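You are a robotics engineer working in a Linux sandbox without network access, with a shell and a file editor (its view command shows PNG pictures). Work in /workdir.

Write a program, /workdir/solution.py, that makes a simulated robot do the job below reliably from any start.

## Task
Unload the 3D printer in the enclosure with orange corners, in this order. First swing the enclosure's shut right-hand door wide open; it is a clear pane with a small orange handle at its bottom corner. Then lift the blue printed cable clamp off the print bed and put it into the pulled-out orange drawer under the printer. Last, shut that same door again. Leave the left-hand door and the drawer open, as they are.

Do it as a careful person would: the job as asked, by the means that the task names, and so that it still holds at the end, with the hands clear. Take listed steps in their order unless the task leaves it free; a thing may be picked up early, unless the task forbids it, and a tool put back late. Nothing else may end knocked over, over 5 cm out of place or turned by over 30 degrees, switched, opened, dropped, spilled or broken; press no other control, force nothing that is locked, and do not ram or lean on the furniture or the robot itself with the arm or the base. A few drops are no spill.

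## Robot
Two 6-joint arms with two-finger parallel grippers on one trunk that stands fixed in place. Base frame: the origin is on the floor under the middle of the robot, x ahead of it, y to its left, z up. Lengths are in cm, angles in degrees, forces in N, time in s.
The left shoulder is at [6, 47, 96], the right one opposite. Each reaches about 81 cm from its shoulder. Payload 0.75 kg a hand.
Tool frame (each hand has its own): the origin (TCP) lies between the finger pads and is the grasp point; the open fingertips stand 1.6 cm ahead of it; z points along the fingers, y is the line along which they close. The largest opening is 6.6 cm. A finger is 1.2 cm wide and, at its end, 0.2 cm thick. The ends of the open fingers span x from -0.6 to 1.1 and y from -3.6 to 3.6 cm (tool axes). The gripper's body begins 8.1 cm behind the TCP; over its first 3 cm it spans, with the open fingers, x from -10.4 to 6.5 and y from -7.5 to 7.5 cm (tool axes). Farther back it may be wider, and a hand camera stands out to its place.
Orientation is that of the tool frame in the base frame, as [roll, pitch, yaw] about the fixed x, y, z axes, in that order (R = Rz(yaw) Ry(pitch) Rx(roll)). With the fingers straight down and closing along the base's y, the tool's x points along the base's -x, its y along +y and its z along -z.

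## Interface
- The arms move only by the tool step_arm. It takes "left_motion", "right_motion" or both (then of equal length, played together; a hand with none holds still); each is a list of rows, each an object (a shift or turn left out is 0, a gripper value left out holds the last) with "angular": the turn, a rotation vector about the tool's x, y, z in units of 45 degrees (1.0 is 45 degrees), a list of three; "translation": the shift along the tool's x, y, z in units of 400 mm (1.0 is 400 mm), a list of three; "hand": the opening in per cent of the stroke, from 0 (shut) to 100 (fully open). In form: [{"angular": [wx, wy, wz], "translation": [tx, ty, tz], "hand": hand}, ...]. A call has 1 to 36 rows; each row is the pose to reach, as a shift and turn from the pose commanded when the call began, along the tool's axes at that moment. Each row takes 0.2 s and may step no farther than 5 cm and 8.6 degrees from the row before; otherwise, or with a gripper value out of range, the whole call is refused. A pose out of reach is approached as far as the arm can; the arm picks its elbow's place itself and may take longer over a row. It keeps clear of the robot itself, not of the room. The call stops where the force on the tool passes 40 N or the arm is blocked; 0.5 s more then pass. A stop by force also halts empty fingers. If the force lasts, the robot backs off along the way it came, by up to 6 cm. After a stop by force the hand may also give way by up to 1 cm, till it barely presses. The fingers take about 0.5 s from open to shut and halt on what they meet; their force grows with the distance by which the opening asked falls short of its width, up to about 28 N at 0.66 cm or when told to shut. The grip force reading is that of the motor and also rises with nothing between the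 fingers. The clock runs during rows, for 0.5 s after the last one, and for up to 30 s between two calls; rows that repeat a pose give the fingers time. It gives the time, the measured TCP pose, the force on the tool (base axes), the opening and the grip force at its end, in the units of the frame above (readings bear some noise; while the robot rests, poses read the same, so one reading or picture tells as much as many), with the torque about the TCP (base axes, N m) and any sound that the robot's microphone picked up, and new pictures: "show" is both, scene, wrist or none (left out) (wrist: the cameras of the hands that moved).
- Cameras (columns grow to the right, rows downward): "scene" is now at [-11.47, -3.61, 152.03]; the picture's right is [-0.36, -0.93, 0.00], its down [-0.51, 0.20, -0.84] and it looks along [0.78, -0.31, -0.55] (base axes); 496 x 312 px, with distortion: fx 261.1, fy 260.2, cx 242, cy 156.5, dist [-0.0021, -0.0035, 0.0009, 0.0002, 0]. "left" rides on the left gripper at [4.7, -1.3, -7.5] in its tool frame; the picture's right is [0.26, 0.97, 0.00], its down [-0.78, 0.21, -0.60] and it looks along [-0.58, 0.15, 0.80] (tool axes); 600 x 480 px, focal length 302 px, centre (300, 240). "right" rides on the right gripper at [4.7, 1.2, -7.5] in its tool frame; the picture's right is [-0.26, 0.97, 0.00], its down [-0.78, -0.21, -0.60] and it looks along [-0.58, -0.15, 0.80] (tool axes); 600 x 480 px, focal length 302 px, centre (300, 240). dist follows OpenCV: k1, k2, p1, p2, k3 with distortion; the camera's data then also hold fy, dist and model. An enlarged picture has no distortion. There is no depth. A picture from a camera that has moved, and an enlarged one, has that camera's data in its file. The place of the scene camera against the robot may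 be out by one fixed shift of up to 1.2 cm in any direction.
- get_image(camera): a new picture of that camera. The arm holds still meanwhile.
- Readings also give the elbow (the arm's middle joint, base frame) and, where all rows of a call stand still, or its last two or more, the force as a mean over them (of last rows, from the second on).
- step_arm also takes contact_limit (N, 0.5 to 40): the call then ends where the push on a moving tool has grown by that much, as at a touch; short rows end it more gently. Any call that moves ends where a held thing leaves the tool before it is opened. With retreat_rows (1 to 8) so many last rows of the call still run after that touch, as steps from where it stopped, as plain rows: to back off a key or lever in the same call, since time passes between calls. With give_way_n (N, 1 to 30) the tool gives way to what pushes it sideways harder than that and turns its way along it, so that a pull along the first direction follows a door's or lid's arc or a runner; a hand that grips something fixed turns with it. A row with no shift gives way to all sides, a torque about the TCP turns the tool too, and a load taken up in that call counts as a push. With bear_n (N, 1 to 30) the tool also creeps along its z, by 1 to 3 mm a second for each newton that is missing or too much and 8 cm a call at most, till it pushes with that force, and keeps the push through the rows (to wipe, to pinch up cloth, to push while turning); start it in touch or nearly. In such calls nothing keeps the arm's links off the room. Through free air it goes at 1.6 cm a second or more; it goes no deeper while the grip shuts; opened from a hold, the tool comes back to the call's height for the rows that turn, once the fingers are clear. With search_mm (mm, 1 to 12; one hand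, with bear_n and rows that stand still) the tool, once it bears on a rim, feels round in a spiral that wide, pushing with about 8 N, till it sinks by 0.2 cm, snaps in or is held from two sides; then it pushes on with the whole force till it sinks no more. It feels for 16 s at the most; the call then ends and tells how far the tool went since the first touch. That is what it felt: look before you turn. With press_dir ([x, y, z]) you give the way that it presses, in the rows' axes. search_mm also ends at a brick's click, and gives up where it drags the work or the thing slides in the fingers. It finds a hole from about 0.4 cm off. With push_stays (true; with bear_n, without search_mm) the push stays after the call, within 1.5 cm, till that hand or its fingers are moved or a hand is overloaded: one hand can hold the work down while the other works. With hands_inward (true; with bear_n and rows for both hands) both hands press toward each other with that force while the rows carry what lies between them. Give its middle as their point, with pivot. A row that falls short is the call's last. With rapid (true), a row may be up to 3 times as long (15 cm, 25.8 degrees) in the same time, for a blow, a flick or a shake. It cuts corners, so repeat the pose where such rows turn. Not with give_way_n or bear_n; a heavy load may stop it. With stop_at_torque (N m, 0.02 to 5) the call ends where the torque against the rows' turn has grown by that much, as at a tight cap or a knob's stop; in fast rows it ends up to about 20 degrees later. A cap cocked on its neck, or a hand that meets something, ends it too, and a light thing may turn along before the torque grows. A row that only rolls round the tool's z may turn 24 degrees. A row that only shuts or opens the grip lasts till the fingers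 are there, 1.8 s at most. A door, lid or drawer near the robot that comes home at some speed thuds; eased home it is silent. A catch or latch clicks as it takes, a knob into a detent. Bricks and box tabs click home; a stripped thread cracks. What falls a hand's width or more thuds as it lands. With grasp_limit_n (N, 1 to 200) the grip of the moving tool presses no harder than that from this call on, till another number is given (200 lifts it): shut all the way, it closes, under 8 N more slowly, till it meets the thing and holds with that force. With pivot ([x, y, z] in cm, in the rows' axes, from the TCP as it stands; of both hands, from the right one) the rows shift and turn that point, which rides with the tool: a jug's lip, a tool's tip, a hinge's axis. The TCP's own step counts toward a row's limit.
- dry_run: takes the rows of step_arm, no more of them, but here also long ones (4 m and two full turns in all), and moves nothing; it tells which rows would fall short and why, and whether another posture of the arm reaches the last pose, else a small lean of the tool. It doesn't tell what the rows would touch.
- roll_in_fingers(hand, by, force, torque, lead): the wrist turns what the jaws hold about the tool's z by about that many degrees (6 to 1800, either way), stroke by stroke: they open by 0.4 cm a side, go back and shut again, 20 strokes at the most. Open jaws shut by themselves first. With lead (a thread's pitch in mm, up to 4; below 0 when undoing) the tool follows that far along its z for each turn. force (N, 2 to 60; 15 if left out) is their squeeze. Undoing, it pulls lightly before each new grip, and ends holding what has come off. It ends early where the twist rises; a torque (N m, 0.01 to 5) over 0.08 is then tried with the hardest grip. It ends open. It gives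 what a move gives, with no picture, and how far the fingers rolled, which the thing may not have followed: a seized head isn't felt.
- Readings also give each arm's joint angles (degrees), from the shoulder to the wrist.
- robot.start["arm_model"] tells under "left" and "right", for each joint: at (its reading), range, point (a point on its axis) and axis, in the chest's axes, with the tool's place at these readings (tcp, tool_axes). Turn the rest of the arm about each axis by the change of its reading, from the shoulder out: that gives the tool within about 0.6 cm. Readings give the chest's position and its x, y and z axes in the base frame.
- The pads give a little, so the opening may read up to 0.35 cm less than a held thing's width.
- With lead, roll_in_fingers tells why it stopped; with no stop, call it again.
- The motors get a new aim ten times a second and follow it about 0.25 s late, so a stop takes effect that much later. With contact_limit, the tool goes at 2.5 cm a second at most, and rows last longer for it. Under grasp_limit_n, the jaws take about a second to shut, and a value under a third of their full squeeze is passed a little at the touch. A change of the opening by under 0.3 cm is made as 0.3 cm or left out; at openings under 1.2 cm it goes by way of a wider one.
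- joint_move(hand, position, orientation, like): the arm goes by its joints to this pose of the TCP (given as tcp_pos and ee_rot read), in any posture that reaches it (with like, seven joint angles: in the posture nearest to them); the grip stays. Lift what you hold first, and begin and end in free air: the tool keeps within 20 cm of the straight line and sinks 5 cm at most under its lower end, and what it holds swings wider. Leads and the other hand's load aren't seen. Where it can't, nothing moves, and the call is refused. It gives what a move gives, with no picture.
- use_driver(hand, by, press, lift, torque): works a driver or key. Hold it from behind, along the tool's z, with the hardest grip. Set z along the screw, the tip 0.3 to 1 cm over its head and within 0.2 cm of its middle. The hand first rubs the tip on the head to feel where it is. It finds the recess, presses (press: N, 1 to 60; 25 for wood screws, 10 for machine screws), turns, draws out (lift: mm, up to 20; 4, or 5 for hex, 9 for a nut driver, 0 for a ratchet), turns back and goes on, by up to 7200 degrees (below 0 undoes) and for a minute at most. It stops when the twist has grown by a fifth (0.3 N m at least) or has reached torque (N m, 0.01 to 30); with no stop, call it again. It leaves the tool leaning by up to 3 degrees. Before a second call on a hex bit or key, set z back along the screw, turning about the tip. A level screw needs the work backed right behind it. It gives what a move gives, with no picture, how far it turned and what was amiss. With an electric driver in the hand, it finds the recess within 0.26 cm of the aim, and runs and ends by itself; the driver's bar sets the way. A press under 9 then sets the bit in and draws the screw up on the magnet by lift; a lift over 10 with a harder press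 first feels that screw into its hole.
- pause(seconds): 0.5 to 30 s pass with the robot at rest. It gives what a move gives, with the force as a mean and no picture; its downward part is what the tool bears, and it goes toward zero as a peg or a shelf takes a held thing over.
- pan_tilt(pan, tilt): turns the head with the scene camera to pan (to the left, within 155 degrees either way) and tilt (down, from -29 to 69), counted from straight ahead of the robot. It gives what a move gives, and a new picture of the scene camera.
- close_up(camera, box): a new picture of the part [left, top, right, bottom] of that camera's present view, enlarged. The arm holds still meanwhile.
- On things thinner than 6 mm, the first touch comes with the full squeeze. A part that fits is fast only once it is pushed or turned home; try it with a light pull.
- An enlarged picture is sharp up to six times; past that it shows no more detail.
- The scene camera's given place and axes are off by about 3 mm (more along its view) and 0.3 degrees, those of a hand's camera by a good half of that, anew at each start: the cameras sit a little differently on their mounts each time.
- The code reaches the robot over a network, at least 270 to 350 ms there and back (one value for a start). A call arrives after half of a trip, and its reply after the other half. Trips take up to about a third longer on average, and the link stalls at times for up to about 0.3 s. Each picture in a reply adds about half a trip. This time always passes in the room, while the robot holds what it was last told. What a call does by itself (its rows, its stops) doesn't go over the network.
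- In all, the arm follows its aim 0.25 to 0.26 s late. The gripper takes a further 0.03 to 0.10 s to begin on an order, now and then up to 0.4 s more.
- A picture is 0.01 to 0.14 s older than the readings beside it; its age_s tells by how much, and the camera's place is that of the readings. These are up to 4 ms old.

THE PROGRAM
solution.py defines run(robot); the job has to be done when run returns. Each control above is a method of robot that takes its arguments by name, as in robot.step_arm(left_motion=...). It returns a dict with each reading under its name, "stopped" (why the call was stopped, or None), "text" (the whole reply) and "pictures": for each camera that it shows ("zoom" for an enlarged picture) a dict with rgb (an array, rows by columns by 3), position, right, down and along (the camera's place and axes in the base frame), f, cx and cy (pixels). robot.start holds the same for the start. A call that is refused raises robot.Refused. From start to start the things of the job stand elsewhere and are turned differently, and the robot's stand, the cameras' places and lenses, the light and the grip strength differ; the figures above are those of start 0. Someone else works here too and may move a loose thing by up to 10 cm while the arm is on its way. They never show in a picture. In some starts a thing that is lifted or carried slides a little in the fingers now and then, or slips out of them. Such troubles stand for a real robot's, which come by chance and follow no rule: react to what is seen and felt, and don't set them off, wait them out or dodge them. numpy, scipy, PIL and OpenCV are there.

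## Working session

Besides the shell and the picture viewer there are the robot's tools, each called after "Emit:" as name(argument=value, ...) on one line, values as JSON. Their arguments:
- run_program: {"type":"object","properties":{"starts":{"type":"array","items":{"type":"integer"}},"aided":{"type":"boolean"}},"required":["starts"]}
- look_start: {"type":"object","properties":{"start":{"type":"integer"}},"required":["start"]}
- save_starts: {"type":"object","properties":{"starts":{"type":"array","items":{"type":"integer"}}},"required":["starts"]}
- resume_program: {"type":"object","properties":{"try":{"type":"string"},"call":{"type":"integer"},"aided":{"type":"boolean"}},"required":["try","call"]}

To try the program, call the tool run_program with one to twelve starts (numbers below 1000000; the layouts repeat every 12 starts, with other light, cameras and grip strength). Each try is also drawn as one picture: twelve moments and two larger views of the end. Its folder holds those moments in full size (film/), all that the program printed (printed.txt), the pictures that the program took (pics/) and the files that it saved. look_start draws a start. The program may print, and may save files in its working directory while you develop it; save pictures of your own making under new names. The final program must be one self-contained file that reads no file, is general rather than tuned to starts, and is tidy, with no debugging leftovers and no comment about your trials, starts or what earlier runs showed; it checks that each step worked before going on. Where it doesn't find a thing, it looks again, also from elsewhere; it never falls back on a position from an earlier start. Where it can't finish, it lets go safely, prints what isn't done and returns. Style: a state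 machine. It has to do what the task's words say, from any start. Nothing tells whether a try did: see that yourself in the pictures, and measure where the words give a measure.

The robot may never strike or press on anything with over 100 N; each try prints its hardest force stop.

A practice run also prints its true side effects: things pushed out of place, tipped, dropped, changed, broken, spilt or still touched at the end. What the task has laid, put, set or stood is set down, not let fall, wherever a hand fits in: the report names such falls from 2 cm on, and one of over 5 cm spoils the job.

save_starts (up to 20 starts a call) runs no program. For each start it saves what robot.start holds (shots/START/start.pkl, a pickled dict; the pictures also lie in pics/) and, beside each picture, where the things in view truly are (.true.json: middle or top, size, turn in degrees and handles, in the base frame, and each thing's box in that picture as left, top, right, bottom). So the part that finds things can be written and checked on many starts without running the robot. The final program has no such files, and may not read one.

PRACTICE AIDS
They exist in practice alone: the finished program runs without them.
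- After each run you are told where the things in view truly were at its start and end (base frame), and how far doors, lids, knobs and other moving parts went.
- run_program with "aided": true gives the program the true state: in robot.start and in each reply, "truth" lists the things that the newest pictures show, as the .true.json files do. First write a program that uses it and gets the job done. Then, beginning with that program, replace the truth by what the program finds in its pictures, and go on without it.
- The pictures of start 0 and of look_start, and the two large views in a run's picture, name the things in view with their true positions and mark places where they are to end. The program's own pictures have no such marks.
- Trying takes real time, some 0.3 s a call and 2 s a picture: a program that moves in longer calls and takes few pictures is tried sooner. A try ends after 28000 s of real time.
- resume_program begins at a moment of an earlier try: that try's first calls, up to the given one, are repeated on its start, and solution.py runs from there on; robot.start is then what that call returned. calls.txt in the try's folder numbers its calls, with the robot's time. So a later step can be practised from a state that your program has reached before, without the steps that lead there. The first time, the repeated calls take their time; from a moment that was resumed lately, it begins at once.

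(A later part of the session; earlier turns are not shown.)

```bash
cd /workdir/dev; cat p6.py; cat dbg.py; cat x_resume.py; cat x_drag.py
```

```text
# -------------------------------------------------------------------------------------- the job

HANDOVER, WIDE_OPEN = 60.0, 128.0                       # angles of the door
HANDLE_WIDTHS, CLAMP_WIDTHS = (0.35, 2.2), (1.2, 4.4)   # what the gripper reads when it holds them
SQUARE_WIDTHS = (1.2, 2.55)                             # wider, it has the clamp by the corners
SQUARE_SKEW = 12                                        # more, and a squeeze may shoot it out
TURNING_OPENINGS = (24, 40), (2.6, 3.1)                 # skews, and openings that only turn it


class State(enum.Enum):
    SURVEY = enum.auto()
    CHOOSE_STEP = enum.auto()
    PULL_DOOR = enum.auto()
    WIDEN_DOOR = enum.auto()
    FIND_CLAMP = enum.auto()
    PICK_CLAMP = enum.auto()
    DRAG_CLAMP = enum.auto()
    LIFT_CLAMP = enum.auto()
    STOW_CLAMP = enum.auto()
    SWING_BACK = enum.auto()
    PRESS_HOME = enum.auto()
    RECOVER = enum.auto()
    GIVE_UP = enum.auto()
    DONE = enum.auto()


class Job:
    """The state machine. Each state is a method that does its step and gives the next state."""

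    MOST_VISITS = {State.SURVEY: 3, State.PULL_DOOR: 5, State.WIDEN_DOOR: 4, State.FIND_CLAMP: 18,
                   State.PICK_CLAMP: 14, State.DRAG_CLAMP: 6, State.STOW_CLAMP: 6,
                   State.SWING_BACK: 4, State.PRESS_HOME: 5, State.RECOVER: 14}
    MOST_FAILED_SEARCHES = 3

    def __init__(self, robot):
        self.robot, self.station, self.room = robot, None, None
        self.visits, self.setbacks = collections.Counter(), collections.Counter()
        self.opened = self.holding = self.set_down = self.stowed = False
        self.clamp = self.grasp = self.placement = None

    def step(self, state):
        self.visits[state] += 1
        if self.visits[state] > self.MOST_VISITS.get(state, np.inf):
            return State.GIVE_UP
        for arm in self.station.arms if self.station else []:
            arm.doubt = 0.15 * max(self.setbacks[state] - 1, 0)
        try:
            return getattr(self, state.name.lower())()
        except (Setback, self.robot.Refused) as trouble:
            self.setbacks[state] += 1
            print(f"Setback in {state.name}: {trouble}")
            return State.RECOVER if self.station else State.SURVEY

    def survey(self):
        self.station = Station(self.robot)
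        self.room = self.station.room
        return State.CHOOSE_STEP

    def choose_step(self):
        door = self.room.door
        if self.stowed:
            if door > 0:
                return State.SWING_BACK if door > HANDOVER + 15 else State.PRESS_HOME
            self.station.rest()
            print("Done: the clamp is in the drawer and the door is shut." if self.set_down else
                  "The door is shut and the clamp is in the drawer, but it was not set down there.")
            return State.DONE
        if door < (WIDE_OPEN - 8 if self.visits[State.WIDEN_DOOR] < 2 else 100):
            return State.PULL_DOOR if door < HANDOVER - 15 else State.WIDEN_DOOR
        self.opened = True
        return State.FIND_CLAMP

    # The door

    def approach_door(self, hold, end, opening):
        """Plan a swing, and bring the hand to where it stands off the door."""
        swing = best_swing(self.station.arms, hold, self.room.door, end)
        arm = self.station.employ(swing.arm)
        arm.grip(opening)
        arm.go(arm.reach(*swing.pose(self.room.door, 1.0)))
        return arm, swing

    def swing_door(self, swing, end, pace):
        arm, start = swing.arm, self.room.door
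        arc = arm.reach(*swing.pose(np.linspace(start, end, int(abs(end - start) / 3) + 2)[1:]))
        try:
            arm.follow([arm.q, *arc], pace, touching=True)
        finally:
            self.room.door = swing.hold.angle(*arm.pose(arm.q))

    def leave_door(self, swing):
        swing.arm.grip(swing.hold.opening)
        swing.arm.glide(*swing.pose(self.room.door, 1.0), pace=1.5, within=0.8)

    def pull_door(self):
        """Pinch the handle, draw the door out of its catch and swing it half open."""
        station, room = self.station, self.room
        arm, swing = self.approach_door(PINCH, HANDOVER, 4.0)
        for away, opening in ((0.4, 4.0), (0.0, 2.6)):
            view = station.sight()
            if room.door > 0:
                room.door = refine_door(view, room.door, station.scenery())
            elif not station.sighted:
                raise Setback("the hand's camera does not make out the handle")
            arm.grip(opening)
            arm.glide(*swing.pose(room.door, away), touching=away == 0)
        arm.grip(0)
        if not arm.holds(HANDLE_WIDTHS):
            raise Setback("the fingers have missed the handle")
        if room.door < 3:
            self.undo_catch(arm)
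        self.swing_door(swing, HANDOVER, 1.2)
        if not arm.holds(HANDLE_WIDTHS):
            raise Setback("the handle has slipped out of the fingers")
        self.leave_door(swing)
        station.measure_door()
        return State.CHOOSE_STEP

    def undo_catch(self, arm):
        """Pull harder and harder until the door gives."""
        start = PINCH.angle(*arm.pose(arm.q))
        for force in np.arange(6, 36, 2.5):
            arm.bear(arm.q, -force)
            gained = PINCH.angle(*arm.pose(arm.q)) - start
            if gained > 2.6:
                self.room.door += gained
                return
        raise Setback("the door's catch does not give")

    def lead_door(self, end):
        """Take the pane's free edge loosely between the fingers and walk it round."""
        arm, swing = self.approach_door(CAGE, end, FULL_OPENING)
        arm.glide(*swing.pose(self.room.door), pace=1.5, within=0.8)
        arm.grip(2.8)
        self.swing_door(swing, end, 2.0)
        self.leave_door(swing)

    def widen_door(self):
        self.lead_door(WIDE_OPEN)
        self.station.rest()
        self.station.measure_door()
        return State.CHOOSE_STEP

    def swing_back(self):
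        self.lead_door(HANDOVER - 5)
        self.station.measure_door()
        return State.CHOOSE_STEP

    def press_home(self):
        """Push the door to with the fingertips, then press harder and harder until it clicks."""
        arm, swing = self.approach_door(PUSH, 0.0, 0.0)
        arm.glide(*swing.pose(self.room.door, 0.3), pace=1.5, within=0.8)
        if self.room.door > 10:
            self.swing_door(swing, 8.0, 2.0)
        clicks, home = arm.clicks, arm.reach(*swing.pose(0.0))
        self.swing_door(swing, 1.0, 0.5)
        for force in range(4, 35, 3):
            if arm.clicks > clicks:
                break
            arm.bear(home, force)
        self.room.door = 0.0
        self.leave_door(swing)
        self.station.rest()
        self.station.measure_door()
        return State.CHOOSE_STEP

    # The clamp

    def find_clamp(self):
        if self.setbacks[State.FIND_CLAMP] >= self.MOST_FAILED_SEARCHES:
            return State.GIVE_UP
        self.room.clamp_balls = NO_BALLS
        self.station.rest()
        self.clamp = self.station.find_clamp()
        self.stowed = self.clamp[2] < DRAWER_FLOOR_Z + 2
        if self.stowed:
            return State.CHOOSE_STEP
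        self.room.clamp_balls = clamp_balls(self.clamp)
        self.station.measure_drawer()
        return State.PICK_CLAMP

    def spot_clamp(self):
        """Correct the clamp's pose by the camera of the hand that is close to it."""
        view = self.station.sight()
        seen = refine_clamp(view, self.clamp, (0.6, 0.6, 0.6, 0.1, 0.1, 3), search=True)
        if clamp_overlap(view, seen) < 0.33 or np.linalg.norm((seen - self.clamp)[:3]) > 1.8:
            raise Setback("the clamp is no longer where it was")
        self.clamp = seen

    def pick_clamp(self):
        """Take hold of the clamp. One that lies askew is only turned, to be taken afresh."""
        grasp = best_plan(Grasp(arm, self.clamp) for arm in self.station.arms)
        if not np.isfinite(grasp.score):
            return State.DRAG_CLAMP
        self.grasp, self.placement = grasp, Placement(grasp)
        arm = self.station.employ(grasp.arm)
        arm.grip(grasp.opening)
        arm.go(arm.reach(*grasp.pose(self.clamp, 1.0)))
        for away in (0.45, 0.0):
            self.spot_clamp()
            arm.glide(*grasp.pose(self.clamp, away), within=0.5, touching=away == 0)
        tcp, rot = grasp.pose(self.clamp)
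        short = (arm.pose(arm.q)[0] - tcp)[2]
        if short > 0.35:
            arm.glide(tcp - short * UP, rot, touching=True)
        arm.grip(float(np.interp(abs(grasp.skew), *TURNING_OPENINGS)), slowly=True)
        if abs(grasp.skew) <= SQUARE_SKEW or not self.choosy():
            arm.grip(0)
        if arm.width <= CLAMP_WIDTHS[0]:
            raise Setback("the fingers have missed the clamp")
        if not arm.holds(SQUARE_WIDTHS if self.choosy() else CLAMP_WIDTHS):
            return self.leave_clamp()
        self.holding, arm.load, self.room.clamp_balls = True, grasp.load(), NO_BALLS
        return State.LIFT_CLAMP

    def choosy(self):
        """Whether there are tries enough left to turn down a poor grip."""
        return self.visits[State.PICK_CLAMP] < 10

    def leave_clamp(self):
        self.let_go(self.grasp.opening)
        self.station.arm.glide(*self.grasp.pose(self.clamp, 1.0), within=0.8)
        return State.FIND_CLAMP

    def lift_clamp(self):
        """Lift the clamp if it sits well in the fingers. If it slides, set it down again."""
        arm = self.station.arm
        seated, seat = arm.look(), self.grasp.seat(self.clamp)
        if self.choosy() and clamp_sticks_out(seated, seat):
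            print("The fingers have only the clamp's edge; it is taken afresh.")
            return self.leave_clamp()
        arm.glide(*self.grasp.lifted(self.clamp), within=0.8)
        self.check_grip()
        if not self.choosy() or clamp_stays(seated, seat, arm.look()):
            return State.STOW_CLAMP
        print("The clamp has slid in the fingers; it is set down to be taken afresh.")
        arm.glide(*self.grasp.pose(self.clamp), touching=True)
        return self.leave_clamp()

    def drag_clamp(self):
        """Draw a clamp that lies too far in for a good grasp closer, along the bed."""
        drag = best_plan(Drag(arm, self.clamp) for arm in self.station.arms)
        if not np.isfinite(drag.score):
            raise Setback("neither hand can get at the clamp")
        arm = self.station.employ(drag.arm)
        arm.grip(drag.opening)
        arm.go(arm.reach(*drag.pose(self.clamp, 0, 2.5)))
        self.spot_clamp()
        arm.glide(*drag.pose(self.clamp, 0, 1.2), within=0.5)
        arm.glide(*drag.pose(self.clamp, 0, -drag.press), pace=0.7, touching=True)
        arm.grip(0)
        arm.glide(*drag.pose(self.clamp, 1, -drag.press), pace=0.7, touching=True)
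        arm.grip(drag.opening)
        arm.glide(*drag.pose(self.clamp, 1, 3.0), within=0.8)
        return State.FIND_CLAMP

    def check_grip(self):
        if not self.station.arm.holds(CLAMP_WIDTHS):
            raise Setback("the clamp has slipped out of the fingers")

    def stow_clamp(self):
        """Carry the clamp over the drawer, lower it on to the floor and let go."""
        arm, placement = self.station.arm, self.placement
        self.check_grip()
        arm.go(arm.reach(*placement.pose(1, 6.5)))
        self.check_grip()
        self.station.sight()
        arm.glide(*placement.pose(1, 6.5), within=0.5)
        arm.glide(*placement.pose(1, 1.0), touching=True)
        self.check_grip()
        arc = [arm.reach(*placement.pose(tilted)) for tilted in np.linspace(1, 0, 5)]
        arm.follow([arm.q, *arc], 0.6, touching=True)
        self.set_down = arm.holds(CLAMP_WIDTHS)
        self.let_go(arm.width + 0.8)
        arm.glide(*placement.pose(0, 6.5), within=0.8)
        return State.FIND_CLAMP

    def let_go(self, opening):
        self.station.arm.grip(opening)
        self.holding, self.station.arm.load = False, NO_BALLS

    # Trouble

    def back_off(self):
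        """Open the fingers a little and draw them back out of whatever they are at."""
        arm = self.station.arm
        self.let_go(min(max(arm.opening, arm.width + 1.5), FULL_OPENING))
        if arm.clearance(arm.q[None], arm.opening)[0] < 1.5:
            tcp, rot = arm.pose(arm.q)
            goals = tcp - np.outer((4, 2.5, 1), rot[:, 2]) + UP
            gaps = arm.clearance(arm.solve(goals, rot), arm.opening)
            arm.glide(goals[np.minimum(gaps, 1.5).argmax()], rot, touching=True)

    def recover(self):
        if self.holding and self.station.arm.holds(CLAMP_WIDTHS):
            return State.STOW_CLAMP
        self.back_off()
        self.station.measure_door()
        if self.station.rest():
            self.station.measure_door()
        return State.CHOOSE_STEP

    def give_up(self):
        """Set down what is held, take the hand clear and say what is left undone."""
        if self.station:
            for action in (self.put_back, self.back_off, self.station.rest):
                with contextlib.suppress(Setback, self.robot.Refused):
                    action()
        steps = (("opening the door wide", self.opened), ("stowing the clamp", self.stowed),
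                 ("shutting the door", False))
        print("Not done:", ", ".join(step for step, done in steps if not done))
        return State.DONE

    def put_back(self):
        if self.holding:
            arm = self.station.arm
            arm.go(arm.reach(*self.grasp.lifted(self.clamp)))
            arm.glide(*self.grasp.pose(self.clamp), touching=True)


def run(robot):
    job, state = Job(robot), State.SURVEY
    while state is not State.DONE:
        state = job.step(state)


# ---- dev only: everything goes to log.txt / log.pkl
import pickle, time, builtins, traceback
np.set_printoptions(precision=2, suppress=True, linewidth=200)
LOG = {'moves': [], 'views': [], 'lines': []}
TRUTH = {}
NOW = {'t': 0, 'room': None}
def log(*a): LOG['lines'].append(f"{NOW['t']:5.0f} " + ' '.join(str(x) for x in a))
def print(*a): log('PRINT', *a); builtins.print(f"{NOW['t']:.0f}", *a)
def truth():
    r, o = NOW['room'], ''
    if 'blue cable clamp' in TRUTH and r is not None:
        c = TRUTH['blue cable clamp']; piv = np.array(TRUTH['orange enclosure right door']['pivot'])
        o += f" TRUE clamp {np.array(c['centre']) - piv} yaw {c['yaw'] + 90:.0f} tilt {c['tilt']} door {TRUTH['orange enclosure right door']['now']}"
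    return o
SEEN = {}
def changes():
    o = ''
    for name, t in TRUTH.items():
        if name in ('orange enclosure right door', 'blue cable clamp'): continue
        now = np.array(t['now'] if 'now' in t else t['centre'], float)
        if name in SEEN and np.abs(now - SEEN[name]).max() > (0.03 if 'now' in t else .15): o += f' MOVED {name} {SEEN[name]} -> {now}'; SEEN[name] = now
        SEEN.setdefault(name, now)
    return o
def keep(view, tag, solids=(), scenery=(), **more):
    LOG['views'].append(dict(tag=tag, jpg=cv2.imencode('.jpg', view.rgb[:, :, ::-1], [1, 95])[1], eye=view.eye, axes=view.axes, focal=view.focal, centre=view.centre, covers=[s.points for s in view.covers],
                             outline=outline(view, solids, scenery, 3)[1] if len(solids) else np.zeros((0, 2)), t=NOW['t'], **more))
    return len(LOG['views']) - 1
class Spy:
    def __init__(s, r): s.r, s.start, s.Refused = r, r.start, r.Refused; s.take(r.start)
    def take(s, reply):
        NOW['t'] = reply.get('t', NOW['t'])
        for t in reply.get('truth', []) or []: TRUTH[t['name']] = t
        snd = [l for l in reply.get('text', '').split('\n') if 'sound' in l.lower() or 'click' in l or 'thud' in l]
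        if snd: log('SOUND', snd, {k: v for k, v in reply.items() if 'sound' in k or 'hear' in k})
        if reply.get('stopped'): log('STOP', reply['stopped'])
        return reply
    def __getattr__(s, name): return lambda **k: s.take(getattr(s.r, name)(**k))
def wrap(owner, name, after):
    old = getattr(owner, name) if not isinstance(owner, dict) else owner[name]
    def new(*a, **k):
        t = time.process_time(); r = old(*a, **k); NOW['cpu'] = round(time.process_time() - t, 1); after(r, *a, **k); return r
    if isinstance(owner, dict): owner[name] = new
    else: setattr(owner, name, new)
_drive = Arm.drive
def drive(self, path, pace, touching=False, push=None):
    q0 = self.reading; NOW['room'] = self.room
    try: _drive(self, path, pace, touching, push)
    finally:
        self.force = np.array(self.reply[self.hand + '_wrist_force'])
        LOG['moves'].append(dict(hand=self.hand, q0=q0, q=self.reading, cmd=inverse(*self.command), rising=self.rising.copy(), goal=path[-1] - self.offsets, touching=touching, F=self.force, t=self.reply['t'], stopped=self.reply['stopped'], path=path[::4], offsets=self.offsets))
        p, R = self.pose(self.q); g = self.pose(path[-1])[0]
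        log(f"  {self.hand[0]} p={p} miss={p - g} e={self.q[2]:.0f} up={self.rising[1]} trim={self.trim} F={self.force.round(0)} w={self.width} {'T' if touching else ''}{'' if push is None else round(float(np.linalg.norm(push)), 1)}" + changes())
Arm.drive = drive
wrap(Arm, 'grip', lambda r, s, o, slowly=False: log('  grip', round(o, 1), '->', s.width, changes()))
wrap(Fit, '__init__', lambda r, s, view, solids, pivot, spread, scenery=(), search=True: log('  fit', keep(view.moved(*s.inverse()), 'fit', solids, scenery), s.motion, s.support, round(s.share, 2)))
wrap(globals(), 'best_setting', lambda r, view, model, settings, scenery, slack=4: log('  setting', keep(view, 'set', model(r) if r is not None else [], scenery), r if r is None else round(r, 2)))
wrap(globals(), 'clamp_sightings', lambda r, view, room: log('  sightings', keep(view, 'search'), r))
wrap(globals(), 'refine_clamp', lambda r, view, pose, spread, search: log('  clamp', pose, '->', r, 'overlap %.2f -> %.2f' % (clamp_overlap(view, pose), clamp_overlap(view, r)), truth()))
wrap(globals(), 'route', lambda r, arm, a, b, o: log('  route', len(r), 'len %.0f' % travel(np.array(r[1:]), np.array(r[:-1])).sum(), 'gap %.1f' % arm.clearance(densify(r), o).min(), 'cpu', NOW['cpu']))
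wrap(globals(), 'best_swing', lambda r, *a: log('  swing', r.arm.hand, r.settings.tolist(), round(r.score, 2), 'cpu', NOW['cpu']))
wrap(Calibration, 'add', lambda r, s, arm, view, fit: log('  calib' + ('' if r else ' REJECTED'), 'site', s.room.site, 'off', arm.offsets, 'mount', arm.mount, 'chi', round(float((s.misses(s.values) ** 2).sum()), 1)))
wrap(Station, 'measure_door', lambda r, s: log('  door', round(s.room.door, 1), truth()))
wrap(Grasp, '__init__', lambda r, s, arm, clamp: log('  grasp', arm.hand, 'score %.1f skew %d dip %d' % (s.score, s.skew, s.dip)))
wrap(Placement, '__init__', lambda r, s, *a: log('  place', s.spot, 'dip %d tilt %d' % (s.dip, s.tilt), 'cpu', NOW['cpu']))
_step = Job.step
def step(self, state):
    if state is not State.CHOOSE_STEP: log('==', state.name, truth())
    return _step(self, state)
Job.step = step
_run = run
def run(robot):
    try: _run(Spy(robot))
    except BaseException:
        log(traceback.format_exc()); raise
    finally:
        pickle.dump(LOG, open('log.pkl', 'wb')); open('log.txt', 'w').write('\n'.join(LOG['lines']) + '\n')
wrap(Drag, '__init__', lambda r, s, arm, clamp: log('  drag', arm.hand, 'score %.1f opening %.1f' % (s.score, s.opening), s.goal, s.rot[:, 2], 'roll %.0f' % np.degrees(np.arctan2(s.rot[2,1],-s.rot[2,0])), 'cpu', NOW['cpu']))
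def _stays(r, a, pose, b):
    pixels = a.project(np.concatenate([solid.points for solid in clamp_at(pose)])); l, t, rr, bb = np.r_[pixels.min(0) - 15, pixels.max(0) + 15].clip(0).astype(int)
    m = np.array([a.mask[BLUE], b.mask[BLUE]])[:, t:bb, l:rr]; log('  seat', keep(a, 'seat'), keep(b, 'seat'), 'iou %.2f area %.0f %.0f' % (m.min(0).sum() / m.max(0).sum(), m[0].sum(), m[1].sum()), truth())
wrap(globals(), 'clamp_stays', _stays)
def _out(r, view, pose):
    log('  sticks', r, ' '.join('%.2f' % clamp_overlap(view, pose + vec(*(s * turn(2, pose[3])[:, 0]), 0)) for s in (-.55, 0, .55, 1.1, 1.65)), keep(view, 'stick', clamp_at(pose)))
wrap(globals(), 'clamp_sticks_out', _out)

_run2 = run
def run(robot):
    class R:
        def __init__(s):
            s.Refused = robot.Refused
            s.start = dict(robot.start); s.start.update(robot.pan_tilt(pan=0.0, tilt=35.0))
            s.start.setdefault('arm_model', {"left": {"at": [20.21, -15.61, 0.0, 85.77, 0.1, 110.36, 20.12], "range": [[-175.0, 175.0], [-104.0, 70.0], [0.0, 0.0], [2.0, 178.0], [-175.0, 175.0], [-105.0, 126.0], [-175.0, 175.0]], "point": [[6.0, 47.0, -4.8], [6.0, 47.0, 0.0], [6.0, 47.0, 0.0], [3.8, 47.81, 30.5], [21.46, 41.31, 37.29], [30.28, 38.06, 40.68], [30.19, 38.08, 30.21]], "axis": [[0.0, 0.0, -1.0], [0.3455, 0.9384, 0.0], [0.0, 0.0, 0.0], [0.3455, 0.9384, 0.0], [-0.8827, 0.3249, -0.3395], [0.346, 0.9382, -0.0016], [0.0089, -0.0016, 1.0]], "slides": [False, False, False, False, False, False, False], "tcp": [30.12, 38.09, 20.71], "tool_axes": [[-1.0, 0.0013, 0.0081], [0.0013, 1.0, 0.0016], [-0.0081, 0.0016, -1.0]]}, "right": {"at": [0.05, -19.18, 0.0, 90.76, 0.1, 108.89, -0.2], "range": [[-175.0, 175.0], [-104.0, 70.0], [0.0, 0.0], [2.0, 178.0], [-175.0, 175.0], [-105.0, 126.0], [-175.0, 175.0]], "point":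 [[6.0, -47.0, -4.81], [6.0, -47.0, 0.0], [6.0, -47.0, 0.0], [1.77, -47.0, 30.29], [20.74, -46.99, 36.61], [30.23, -46.98, 39.77], [30.15, -46.96, 29.3]], "axis": [[0.0, 0.0, 1.0], [-0.0008, 1.0, 0.0], [0.0, 0.0, 0.0], [-0.0008, 1.0, 0.0], [0.9488, 0.0008, 0.3159], [-0.0014, 1.0, 0.0016], [-0.0082, 0.0016, -1.0]], "slides": [False, False, False, False, False, False, False], "tcp": [30.08, -46.95, 19.8], "tool_axes": [[-1.0, -0.0041, 0.0074], [-0.0041, 1.0, 0.0017], [-0.0074, 0.0016, -1.0]]}})
        def __getattr__(s, n): return getattr(robot, n)
    _run2(R())

_grid = grid
def grid(*axes):
    if len(axes) == 4 and axes[1] == range(-88, 89, 4): axes = (axes[0], axes[1], range(18, 29, 2), axes[3])
    return _grid(*axes)
_pick = Job.pick_clamp
Job.pick_clamp = lambda self: State.DRAG_CLAMP if not self.visits[State.DRAG_CLAMP] else _pick(self)
```

```bash
cd /workdir/dev; cat p2.py; cat c17.py
```

```text
# -------------------------------------------------------------------------------------- seeing

PLAIN, ORANGE, TEAL, BLUE, HIDDEN = range(5)


class Solid:
    """A convex part of a model, with the colour it shows."""

    def __init__(self, points, colour):
        self.points, self.colour = np.array(points, float), colour
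        hull = ConvexHull(self.points)
        self.facets = hull.equations
        self.planes = np.unique(np.round(hull.equations, 5), axis=0)
        self.edges = np.array([(corner[k - 1], corner[k - 2], i, j)
                               for i, corner in enumerate(hull.simplices)
                               for k, j in enumerate(hull.neighbors[i]) if i < j])

    def moved(self, rot, shift):
        other = copy.copy(self)
        other.points = self.points @ rot.T + shift
        other.facets, other.planes = (
            np.c_[p[:, :3] @ rot.T, p[:, 3] - p[:, :3] @ rot.T @ shift]
            for p in (self.facets, self.planes))
        return other

    def rim(self, eye):
        """The ends of the edges that make its silhouette from the eye."""
        front = self.facets[:, :3] @ eye + self.facets[:, 3] > 0
        return self.points[self.edges[front[self.edges[:, 2]] != front[self.edges[:, 3]], :2]]

    def depth(self, eye, rays):
        slope = rays @ self.planes[:, :3].T
        slope[np.abs(slope) < 1e-9] = 1e-9
        t = -(self.planes[:, :3] @ eye + self.planes[:, 3]) / slope
        enter, leave = np.where(slope < 0, t, 0).max(1), np.where(slope > 0, t, 1e9).min(1)
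        return np.where(enter < leave, enter, np.inf)


def block(colour, *box):
    return Solid(corners(*box), colour)


def moved(solids, rot=np.eye(3), shift=np.zeros(3)):
    return [solid.moved(rot, shift) for solid in solids]


def knob(colour, foot, radius, height):
    """A round control on the printer's sloping panel."""
    ring = turn(2, np.arange(0, 360, 30)) @ vec(radius, 0, 0)
    return Solid(np.r_[ring, ring + vec(0, 0, height)] @ turn(1, -45).T + foot, colour)


def drawer_solids(front, y0, y1):
    lip = [(x, y, z) for x, inset in ((front, 0), (front - 2, 1.25))
           for y in (y0 + inset, y1 - inset) for z in (-10.1, -10.0)]
    return [block(ORANGE, front, front + 22, y0, y1, -10.05, -5.58), Solid(lip, ORANGE)]


LANDMARKS = [
    Solid([(s + lift, y, s - 0.23) for s in (1.78, 5.48) for y in (6.92, 12.88)
           for lift in (0, 0.02)], TEAL),                       # the printer's name plate
    knob(TEAL, vec(3.7, 28.0, 3.5), 1.03, 1.22),                # dial
    knob(ORANGE, vec(2.81, 15.8, 2.69), 0.77, 0.3),             # stop key
    *drawer_solids(0.25, 21.9, 38.34),                          # shut drawer
    block(ORANGE, 0.54, 5.6, -5.4, 0.0, -7.42, -4.88),          # corner pieces
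    block(ORANGE, 0.54, 5.6, 44.2, 49.6, -7.42, -4.88),
    block(ORANGE, 0.54, 5.6, -5.4, 0.0, 0.0, 1.65),
    block(PLAIN, 0.49, 55.6, -5.4, 49.6, -4.88, -0.02),         # table top
    block(PLAIN, 0.7, 5.5, -5.3, -0.1, -40.0, 43.0),            # posts
    block(PLAIN, 0.7, 5.5, 44.3, 49.5, -40.0, -5.0),
    block(PLAIN, 4.8, 29.0, 6.9, 32.0, 6.3, BED_Z)]             # print bed
DRAWER = drawer_solids(0.0, 4.0, 20.58)                         # with its front at x = 0
DOOR = [
    block(ORANGE, -0.47, 0.24, 18.59, 21.79, 0.39, 1.76),       # the handle's block and tab
    Solid([(x, y, z) for x, y in ((-0.47, 18.96), (-0.47, 21.73), (-2.87, 20.54), (-2.87, 21.73))
           for z in (0.43, 1.05)], ORANGE),
    block(ORANGE, -0.54, 0.24, -0.41, 5.02, 0.34, 2.32)]        # lower hinge
LEFT_DOOR = [Solid(solid.points * vec(1, -1, 1), solid.colour) for solid in DOOR]
CLAMP = [  # along x, standing on z = 0: its waist, its two ends and their four posts
    block(BLUE, -1.8, 1.8, -0.87, 0.87, 0.0, 1.1),
    *(Solid([(end * x, side * y, z) for x, y in ((1.6, 1.24), (3.25, 1.24), (3.47, 0.55))
             for side in (-1, 1) for z in (0.0, 1.1)], BLUE) for end in (-1, 1)),
    *(block(BLUE, x - 0.76, x + 0.76, y - 0.3, y + 0.3, 0.0, 1.83)
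      for x in (-2.5, 2.5) for y in (-0.88, 0.88))]
FINGERS = [Solid([(x, side * y, z) for z, xs, ys in ((1.75, (-0.7, 1.2), (-0.15, 0.5)),
                                                     (-7.0, (-2.2, 2.3), (-0.15, 5.0)))
                  for x in xs for y in ys], HIDDEN) for side in (-1, 1)]


def door_at(angle):
    return moved(DOOR, turn(2, angle))


def left_door_at(angle):
    return moved(LEFT_DOOR, turn(2, -angle), LEFT_HINGE)


def drawer_at(front):
    return moved(DRAWER, shift=vec(front, 0, 0))


def clamp_at(pose):
    """The clamp at this x, y, height of its foot and direction of its length."""
    return moved(CLAMP, turn(2, pose[3]), pose[:3])


def colour_layers(rgb):
    """How strongly each pixel shows each colour, and how surely it has it (from 0 to 1).

    Bright light washes orange out, and makes the dark things round it glow.
    """
    r, g, b = cv2.GaussianBlur(rgb.astype(np.float32), (0, 0), 0.8).transpose(2, 0, 1)
    orange = r - 1.3 * g - 0.2 * b + np.clip(2.5 * (r - 200), 0, 130)
    tint = np.array([0 * r, orange, (g + b) / 2 - 1.25 * r, b - 0.9 * g - r / 2])
    brightness = np.maximum(np.maximum(r, g), b)
    glare = 0.7 * cv2.dilate(r * (orange > 40), np.ones((21, 21)))
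    washed_out = np.minimum((r - 235) / 12, (r - b - 45) / 25)
    purity = tint / (brightness + 20)
    purity[ORANGE] = (orange - 7) / (np.maximum(brightness, glare) + 20)
    mask = (purity - 0.1) / 0.15
    mask[ORANGE] = np.maximum(mask[ORANGE], washed_out)
    return tint, np.clip(mask, 0, 1)


class View:
    """A picture with its camera's pose, and what in it hides the scene."""

    def __init__(self, picture):
        self.focal = vec(picture["f"], picture.get("fy", picture["f"]))
        self.centre = vec(picture["cx"], picture["cy"])
        self.eye = np.array(picture["position"], float)
        axes = np.c_[picture["right"], picture["down"], picture["along"]]
        self.axes = Rotation.from_matrix(axes).as_matrix()
        self.covers = []
        self.rgb = np.ascontiguousarray(picture["rgb"])
        self.size = vec(*self.rgb.shape[1::-1])
        if picture.get("dist") is not None:
            lens = np.diag([*self.focal, 1.0])
            lens[:2, 2] = self.centre
            self.rgb = cv2.undistort(self.rgb, lens, np.array(picture["dist"], float))
        self.tint, self.mask = colour_layers(self.rgb)

    def moved(self, rot, shift):
        other = copy.copy(self)
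        other.eye, other.axes = rot @ self.eye + shift, rot @ self.axes
        other.covers = moved(self.covers, rot, shift)
        return other

    def project(self, points):
        local = (points - self.eye) @ self.axes
        return local[..., :2] / np.maximum(local[..., 2:], 1e-3) * self.focal + self.centre

    def inside(self, pixels, border=3):
        return ((pixels > border) & (pixels < self.size - 1 - border)).all(-1)

    def rays(self, pixels):
        return np.c_[(pixels - self.centre) / self.focal, np.ones(len(pixels))] @ self.axes.T

    def on_level(self, pixels, z):
        rays = self.rays(pixels)
        return self.eye + rays * (z - self.eye[2]) / rays[:, 2:]

    def cast(self, solids, pixels):
        """Which solid each pixel shows (len(solids) for none), its colour and its depth."""
        rays = self.rays(pixels)
        depth = np.array([s.depth(self.eye, rays) for s in solids] + [np.full(len(rays), 1e6)])
        which = depth.argmin(0)
        return which, np.array([s.colour for s in solids] + [PLAIN])[which], depth.min(0)

    @staticmethod
    def sample(layers, colours, pixels):
        layer = np.broadcast_to(colours, pixels.shape[:-1])
        return map_coordinates(layers, [layer, pixels[..., 1], pixels[..., 0]], order=1)


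def outline(view, solids, scenery=(), spacing=6):
    """Points on the visible colour boundaries that the solids should show.

    Gives the points, their pixels, the outward normals and the colours inside and outside.
    """
    owner, points, along = [np.zeros(0, int)], [np.zeros((0, 3))], [np.zeros((0, 3))]
    for k, solid in enumerate(solids):
        for ends in solid.rim(view.eye):
            count = int(min(80, np.linalg.norm(np.diff(view.project(ends), axis=0)) / spacing)) + 1
            points.append(ends[0] + np.outer((np.arange(count) + 0.5) / count, ends[1] - ends[0]))
            along.append(np.tile(ends[1] - ends[0], (count, 1)))
            owner.append(np.full(count, k))
    owner, points, along = (np.concatenate(a) for a in (owner, points, along))
    keep = ((points - view.eye) @ view.axes[:, 2] > 2) & view.inside(view.project(points))
    owner, points, along = owner[keep], points[keep], along[keep]
    pixels = view.project(points)
    normals = (view.project(points + 1e-4 * along) - pixels)[:, ::-1] * vec(1, -1)
    middles = np.array([solid.points.mean(0) for solid in solids])[owner]
    inward = view.project(points + 1e-3 * (middles - points)) - pixels
    normals *= (-np.sign((inward * normals).sum(1))
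                / (np.linalg.norm(normals, axis=1) + 1e-12))[:, None]
    everything = [*solids, *scenery, *view.covers]
    (_, deep, _), (shown, inner, _), (_, outer, _), (_, far, _) = (
        view.cast(everything, pixels + offset * normals) for offset in (-2.5, -0.3, 0.3, 2.5))
    keep = (shown == owner) & (deep == inner) & (far == outer) & (outer != inner)
    keep &= outer != HIDDEN
    return points[keep], pixels[keep], normals[keep], inner[keep], outer[keep]


def contrast(view, layers, boundary, offsets):
    """How much more of the inner colour than of the outer shows along the boundary's normals."""
    _, pixels, normals, inner, outer = boundary
    probes = pixels[:, None] + normals[:, None] * offsets[:, None]
    return view.sample(layers, inner[:, None], probes) - view.sample(layers, outer[:, None], probes)


def nearest_edges(view, boundary, reach):
    """How far along each normal the picture has its edge, and whether it has one."""
    offsets = np.arange(-reach - 3, reach + 3.1, 0.5)
    tint, mask = (contrast(view, layers, boundary, offsets) for layers in (view.tint, view.mask))
    drop, offsets = tint[:, 4:-8] - tint[:, 8:-4], offsets[6:-6]
    score = np.where(mask[:, :-12] - mask[:, 12:] > 0.5, np.maximum(drop, 0), 0)
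    score = score * np.exp(-0.5 * (offsets / reach) ** 2)
    peak = score.max(1)
    near = np.abs(offsets - offsets[score.argmax(1)][:, None]) <= 1.5
    weight = score * near * (score > 0.6 * peak[:, None])
    return weight @ offsets / (weight.sum(1) + 1e-9), peak > 3


def agreement(view, solids, scenery=(), slack=3.0):
    """How many of the solids' boundary points the picture bears out, and how many there are."""
    boundary = outline(view, solids, scenery, spacing=3)
    sides = contrast(view, view.mask, boundary, vec(-slack, slack))
    return (sides[:, 0] - sides[:, 1]).sum(), len(sides)


def picture_shift(view, solids, reach=80, cell=4):
    """The shift in pixels that best lays the solids' colours on the picture's."""
    width, height = (view.size // cell).astype(int)
    pad = reach // cell
    rows, columns = grid(range(-pad, height + pad), range(-pad, width + pad))
    pixels = (np.c_[columns, rows] + 0.5) * cell - 0.5
    expected, covered = (view.cast(some, pixels)[1].reshape(height + 2 * pad, -1)
                         for some in (solids, view.covers))
    score = 0
    for colour in {solid.colour for solid in solids} - {PLAIN}:
        pattern = (expected == colour).astype(np.float32)
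        pattern -= cv2.GaussianBlur(pattern, (0, 0), 5)
        seen = cv2.resize(view.mask[colour, :height * cell, :width * cell], (width, height),
                          interpolation=cv2.INTER_AREA) * (covered[pad:-pad, pad:-pad] != HIDDEN)
        score = score + cv2.matchTemplate(pattern, seen.astype(np.float32), cv2.TM_CCORR)
    row, column = np.unravel_index(score.argmax(), score.shape)
    return (pad - vec(column, row)) * cell


class Fit:
    """The small motion about a pivot that lays a model's outline on a picture.

    spread gives the expected size of the motion: three shifts, then three turns.
    """

    def __init__(self, view, solids, pivot, spread, scenery=(), search=True):
        self.pivot, self.motion = pivot, np.zeros(6)
        prior = np.diag(1 / np.array(spread, float) ** 2)
        self.information, self.support, self.share = prior, 0, 0.0
        points = outline(view, solids, scenery)[0]
        if len(points) < 10:
            return
        if search:
            slopes = self.slopes(view, points)[1].reshape(-1, 6)
            shift, weight = np.tile(picture_shift(view, solids), len(points)), 0.04 / len(points)
            self.motion = np.linalg.solve(weight * slopes.T @ slopes + prior,
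                                          weight * slopes.T @ shift)
        for reach in (20, 20, 14, 14, 9, 9, 6, 4, 3)[0 if search else 2:]:
            rot, shift = self.transform()
            boundary = outline(view, moved(solids, rot, shift), scenery)
            offsets, found = nearest_edges(view, boundary, reach)
            points, pixels, normals = (a[found] for a in boundary[:3])
            points, edges = (points - shift) @ rot, pixels + normals * offsets[found, None]
            scale = max(reach / 4, 1.0)
            for _ in range(4):
                pixels, slopes = self.slopes(view, points)
                miss = ((edges - pixels) * normals).sum(1)
                slopes = np.einsum("ij,ijk->ik", normals, slopes)
                weight = 1 / (1 + (miss / scale) ** 2) ** 2 / (8 * scale ** 2)
                self.information = slopes.T * weight @ slopes + prior
                self.motion = self.motion + np.linalg.solve(
                    self.information, slopes.T @ (weight * miss) - prior @ self.motion)
        self.support = int((np.abs(miss) < 1.5).sum())
        self.share = self.support / max(len(found), 1)

    def transform(self, motion=None):
        motion = self.motion if motion is None else motion
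        rot = from_rotvec(motion[3:])
        return rot, self.pivot - rot @ self.pivot + motion[:3]

    def inverse(self):
        rot, shift = self.transform()
        return rot.T, -rot.T @ shift

    def slopes(self, view, points):
        def pixels(motion):
            rot, shift = self.transform(motion)
            return view.project(points @ rot.T + shift)
        now = pixels(self.motion)
        return now, np.stack([(pixels(self.motion + 1e-3 * d) - now) / 1e-3 for d in np.eye(6)], -1)


def search_enclosure(view):
    """The enclosure's rough x, y, z and yaw in the base frame, from a whole scene picture."""
    marks = [  # colour, weight, box
        (TEAL, 2.0, (2.3, 2.3, 7.5, 12.3, 2.1, 2.1)), (TEAL, 1.0, (3.2, 3.2, 28, 28, 4.0, 4.0)),
        (ORANGE, 1.0, (-1.5, -0.3, 20, 21.3, 1.0, 1.0)), (ORANGE, 1.0, (0, 0, -4, 4, 1.0, 1.0)),
        (ORANGE, 1.5, (0.2, 0.2, 23, 37, -9, -6.5)), (ORANGE, 1.5, (-6, -3, 5, 19.5, -6, -6)),
        (ORANGE, 1.0, (0.5, 0.5, -4.5, -1, -6.5, -6)), (ORANGE, -2.0, (0.5, 0.5, 0, 16, -4, -2)),
        (ORANGE, -1.5, (0.5, 0.5, 24, 40, -4, -1)), (ORANGE, -1.0, (-9, -6, 24, 36, -9, -9))]
    layers = np.array([cv2.GaussianBlur(layer, (0, 0), 1.2) for layer in view.mask])
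    x, y = grid(np.arange(25, 85, 0.8), np.arange(-70, 45, 0.8))
    places, best = np.c_[x, y, np.full(len(x), TABLE_HEIGHT)], (-np.inf, None)
    for yaw in range(-30, 31, 3):
        score = 0
        for colour, weight, box in marks:
            points = np.unique(np.r_[corners(*box), [corners(*box).mean(0)]], axis=0)
            pixels = view.project(places[:, None] + points @ turn(2, yaw).T)
            score = score + weight * view.sample(layers, colour, pixels).mean(1)
        if score.max() > best[0]:
            best = score.max(), vec(*places[score.argmax()], yaw)
    return best[1]


def best_setting(view, model, settings, scenery, slack=4.0):
    """The setting of a moving part that the picture bears out best; None if there is none."""
    scores = np.array([agreement(view, model(value), scenery, slack) for value in settings])
    top = scores[:, 0].argmax()
    if scores[top, 0] < max(8, 0.4 * scores[top, 1]):
        return None
    near = slice(max(top - 2, 0), top + 3)
    weight = np.maximum(scores[near, 0] - 0.8 * scores[top, 0], 0)
    return float(weight @ settings[near] / weight.sum())


def refine_door(view, angle, scenery):
    """The door's angle, from a picture and an estimate that is good to a few degrees."""
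    fit = Fit(view, door_at(angle), np.zeros(3), (0.05, 0.05, 0.1, 0.02, 0.02, 3), scenery, False)
    return angle + fit.motion[5] if fit.support >= 15 and fit.share > 0.5 else angle


def clamp_sightings(view, room):
    """Where the picture shows blue things of the clamp's size: their feet, the largest first."""
    blue = cv2.morphologyEx((view.mask[BLUE] > 0.5).astype(np.uint8), cv2.MORPH_CLOSE,
                            np.ones((5, 5)))
    _, _, stats, middles = cv2.connectedComponentsWithStats(blue)
    supports = [(BED_Z, 3.5, 30, 6, 33), (DRAWER_FLOOR_Z, room.drawer_front, 3, *DRAWER_Y),
                (0.0, 0, 45, -2, 46)]
    found = []
    for area, middle in zip(stats[1:, cv2.CC_STAT_AREA], middles[1:]):
        for level, x0, x1, y0, y1 in supports:
            x, y, z = point = view.on_level(middle[None], level + 0.9)[0]
            depth = (point - view.eye) @ view.axes[:, 2]
            size = area * depth ** 2 / view.focal.prod()
            if depth > 0 and x0 < x < x1 and y0 < y < y1:
                if 2 < size < 30:
                    found.append((size, x, y, level))
                break
    return [vec(*foot) for _, *foot in sorted(found, reverse=True)]


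def clamp_overlap(view, pose):
    """How well the clamp at this pose covers the blue round it in the picture, from 0 to 1."""
    drawn, covered = np.zeros((2, *view.mask.shape[1:]), np.uint8)
    for layer, solids in ((drawn, clamp_at(pose)), (covered, view.covers)):
        for solid in solids:
            pixels = np.clip(view.project(solid.points), -3000, 3000)
            cv2.fillConvexPoly(layer, cv2.convexHull(np.round(pixels).astype(np.int32)), 1)
    reach = int(np.sqrt(drawn.sum()) / 4) * 2 + 1
    counted = cv2.dilate(drawn, np.ones((reach, reach))) * (1 - covered)
    blue = view.mask[BLUE] * counted
    return (blue * drawn).sum() / (np.maximum(blue, drawn * counted).sum() + 50)


def clamp_sticks_out(view, pose):
    """Whether the held clamp shows farther along its length than at this pose."""
    farther = pose + vec(*(1.1 * turn(2, pose[3])[:, 0]), 0)
    return clamp_overlap(view, farther) > clamp_overlap(view, pose) + 0.02


def clamp_stays(before, pose, after):
    """Whether a hand's later picture shows the clamp where an earlier one had it in its fingers."""
    pixels = before.project(np.concatenate([solid.points for solid in clamp_at(pose)]))
    left, top, right, bottom = np.r_[pixels.min(0) - 15, pixels.max(0) + 15].clip(0).astype(int)
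    blues = np.array([view.mask[BLUE, top:bottom, left:right] for view in (before, after)])
    return blues.min(0).sum() >= 0.45 * blues.max(0).sum()


def clamp_pose(view, foot):
    """The pose of the clamp that the picture shows at about this place."""
    pose = max((vec(*foot, yaw) for yaw in range(0, 180, 10)), key=lambda p: clamp_overlap(view, p))
    return refine_clamp(view, pose, (0.7, 0.7, 0.05, 0.1, 0.1, 8), search=False)


def refine_clamp(view, pose, spread, search):
    return pose + Fit(view, clamp_at(pose), pose[:3], spread, search=search).motion[[0, 1, 2, 5]]


def drawer_contents(view, front):
    """Balls round what lies in the drawer: round things that rest on their thickest part."""
    rows, columns = grid(range(int(view.size[1])), range(int(view.size[0])))
    pixels = np.c_[columns, rows]
    x, y, _ = view.on_level(pixels, -5.6).T
    inside = (x > front + 0.5) & (y > DRAWER_Y[0] + 0.5) & (y < DRAWER_Y[1] - 0.5)
    inside &= view.on_level(pixels, -4.9)[:, 0] < 0.2
    scale = np.linalg.norm(view.eye - vec(front / 2, 12, DRAWER_FLOOR_Z)) / view.focal.mean()
    orange = view.tint[ORANGE]
    floor = cv2.morphologyEx(orange, cv2.MORPH_CLOSE, np.ones((int(1.5 / scale),) * 2))
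    foreign = (view.mask[ORANGE] < 0.3) | (orange < 0.45 * floor)
    foreign = (foreign & inside.reshape(foreign.shape)).astype(np.uint8)
    thickness = cv2.distanceTransform(foreign, cv2.DIST_L2, 5)
    things = cv2.connectedComponents(cv2.dilate(foreign, np.ones((9, 9))))[1]
    heights, balls = {}, []
    while thickness.max() * scale > 0.12 and len(balls) < 60:
        row, column = np.unravel_index(thickness.argmax(), thickness.shape)
        radius = thickness[row, column] * scale
        level = DRAWER_FLOOR_Z + heights.setdefault(things[row, column], radius)
        balls.append([*view.on_level(vec(column, row)[None], level)[0], radius])
        cv2.circle(thickness, (int(column), int(row)), int((radius + 0.6) / scale), 0, -1)
    return np.array(balls).reshape(-1, 4)
from c1 import *
def top(arm,c):
    px,py,head,dip,roll=grid((-2.7,2.7),(-.88,.88),range(-60,61,4),range(10,41,2),range(-40,41,10))
    tip=c[:3]+np.c_[px,py,0*px+1.83]@turn(2,c[3]).T
    rot=aim(head,dip,roll); q=arm.solve(tip-apply(rot,vec(1.1,0,1.3)),rot)
    g=arm.clearance(q,0.0,working=True); k=g.argmax()
    return g[k],head[k],dip[k],roll[k],q[k,2]
def two(x):
    L,c=x; room,arms=setup(L,c)
    if np.isfinite(best_plan(Grasp(a,c) for a in arms).score) or np.isfinite(best_plan(Drag(a,c) for a in arms).score): return None
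    return f'{L:2d} {c[0]:5.1f} {c[1]:5.1f} {c[3]:5.0f} '+' | '.join('%s gap %4.1f head %3.0f dip %2.0f roll %3.0f e %3.0f'%(n,*top(a,c)) for n,a in zip('LR',arms))
def cases2():
    rng=np.random.default_rng(2); out=[]
    TURNED={2:(.5,.4,14),5:(.8,.4,18),7:(1.2,0,25),8:(1.3,.8,30)}
    for L in (0,2,3,5,6,7,8,11):
        for k in range(40):
            b=CL[L].copy()
            if k%3==0 and L in TURNED: b[[0,1,3]]+=TURNED[L]
            while True:
                a=rng.uniform(0,6.28); c=b+rng.uniform(5,10)*vec(np.cos(a),np.sin(a),0,0)
                if 6<c[0]<27 and 9<c[1]<30: break
            out.append((L,c))
    return out+[(8,vec(23.6,29.7,6.5,6)),(2,vec(16.67,28.38,6.5,162.9))]
if __name__=='__main__':
    R=[o for o in Pool(2).map(two,cases2()) if o]; print(len(R),'of 480'); print('\n'.join(R))
```

```bash
cd /workdir/runs; ls | tail -30; ls 061_start368; tail -40 061_start368/calls.txt | cut -c1-160; grep -n "==\|PRINT" 061_start368/log.txt | tail -30; cat ../dev/c1.py; cat ../dev/ed.py
```

```text
056_start324
056_start329
057_start329
058_start329
059_start330
059_start331
059_start332
059_start333
059_start334
059_start335
059_start336
059_start337
059_start338
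059_start339
059_start340
059_start341
060_start343
060_start344
060_start350
060_start352
060_start353
060_start355
060_start356
060_start365
061_start362
061_start367
061_start368
061_start377
061_start379
061_start380
calls.txt
film
film.png
log.pkl
log.txt
pics
printed.txt
solution.py
54 164.7 s step_arm
55 165.0 s close_up
56 165.5 s close_up
57 166.1 s close_up
58 172.4 s step_arm
59 183.4 s step_arm
60 184.8 s step_arm
61 185.2 s get_image
62 188.0 s step_arm
63 188.3 s close_up
64 199.4 s step_arm
65 203.0 s step_arm
66 203.3 s close_up
67 204.6 s close_up
68 205.1 s close_up
69 205.6 s close_up
70 206.8 s close_up
71 208.2 s close_up
72 208.7 s close_up
73 209.2 s close_up
74 210.4 s close_up
75 211.7 s close_up
76 212.2 s close_up
77 212.8 s close_up
78 214.0 s close_up
79 215.3 s close_up
80 215.8 s close_up
81 216.4 s close_up
82 217.6 s close_up
83 218.9 s close_up
84 219.4 s close_up
85 220.0 s close_up
86 221.2 s close_up
87 222.5 s close_up
88 223.0 s close_up
89 223.5 s close_up
90 224.7 s close_up
91 226.0 s close_up
92 226.5 s close_up
93 227.1 s close_up
127:  203 == FIND_CLAMP 
132:  203 == PICK_CLAMP 
135:  203 == DRAG_CLAMP 
138:  203 PRINT Setback in DRAG_CLAMP: neither hand can get at the clamp
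139:  203 == RECOVER 
144:  203 == FIND_CLAMP 
149:  203 == PICK_CLAMP 
152:  203 == DRAG_CLAMP 
155:  203 PRINT Setback in DRAG_CLAMP: neither hand can get at the clamp
156:  203 == RECOVER 
161:  203 == FIND_CLAMP 
166:  203 == PICK_CLAMP 
169:  203 == DRAG_CLAMP 
172:  203 PRINT Setback in DRAG_CLAMP: neither hand can get at the clamp
173:  203 == RECOVER 
178:  203 == FIND_CLAMP 
183:  203 == PICK_CLAMP 
186:  203 == DRAG_CLAMP 
189:  203 PRINT Setback in DRAG_CLAMP: neither hand can get at the clamp
190:  203 == RECOVER 
195:  203 == FIND_CLAMP 
200:  203 == PICK_CLAMP 
203:  203 == DRAG_CLAMP 
206:  203 PRINT Setback in DRAG_CLAMP: neither hand can get at the clamp
207:  203 == RECOVER 
212:  203 == FIND_CLAMP 
217:  203 == PICK_CLAMP 
220:  203 == DRAG_CLAMP 
221:  203 == GIVE_UP 
223:  203 PRINT Not done: stowing the clamp, shutting the door
import sys,pickle,numpy as np,glob,json,os
os.environ['OMP_NUM_THREADS']='1'
from sol import *
from multiprocessing import Pool
np.set_printoptions(precision=1,suppress=True,linewidth=200)
PIV={0:(54.4,-19.6),1:(49.4,10.4),2:(49.4,-19.6),3:(49.4,-19.6),5:(49.4,-19.6),4:(44.4,5.4),9:(44.4,5.4),10:(44.4,5.4),6:(49.4,-14.6),7:(49.4,-9.6),8:(44.4,-24.6),11:(44.4,-24.6)}
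BASE={6:(60,3.2,-66),7:(60.2,11.7,26),8:(58.7,-.5,58),9:(58.8,21.7,-77),10:(55.4,23.9,64),11:(58.7,-2.8,-90),0:(63,4.1,-105),1:(63.2,23.1,-140),2:(58,8.4,-108),3:(58.9,-4.6,-43),4:(61.5,33.4,-154),5:(55.9,6.4,-127)}
CL={L:vec(b[0]-PIV[L][0],b[1]-PIV[L][1],6.5,b[2]+90) for L,b in BASE.items()}
st=pickle.load(open('../shots/100/start.pkl','rb')); lim=np.delete(st['arm_model']['left']['range'],2,axis=0)
def setup(L,c):
    room=Room((*PIV[L],93,0)); room.door=127; room.left_door=104.5; room.drawer_front=-12.9; room.clamp_balls=clamp_balls(c)
    return room,[ArmModel(room,vec(6,y,96),lim) for y in (47,-47)]
def one(x):
    L,c=x; room,arms=setup(L,c)
    g=best_plan(Grasp(a,c) for a in arms)
    if np.isfinite(g.score): return 't' if abs(g.skew)>12 else '.'
    r=best_plan(Drag(a,c) for a in arms)
    return 'r' if np.isfinite(r.score) else 'X'
def cases():
    rng=np.random.default_rng(1); out=[]
    for L in sorted(CL):
        for k in range(24):
            while True:
                a=rng.uniform(0,6.28); c=CL[L]+rng.uniform(4,10)*vec(np.cos(a),np.sin(a),0,0)+vec(0,0,0,rng.normal(0,5))
                if 6<c[0]<27 and 9<c[1]<30: break
            out.append((L,c))
    return out
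if __name__=='__main__':
    C=cases(); R=Pool(2).map(one,C)
    for L in sorted(CL): print(L,CL[L],''.join(sorted(r for (l,c),r in zip(C,R) if l==L)))
    pickle.dump([(l,c,r) for (l,c),r in zip(C,R)],open('../tmp/c1.pkl','wb'))
    print(lim)
def sub(f,a,b):
    s=open(f).read(); assert s.count(a)==1,(f,a,s.count(a)); open(f,'w').write(s.replace(a,b))
```

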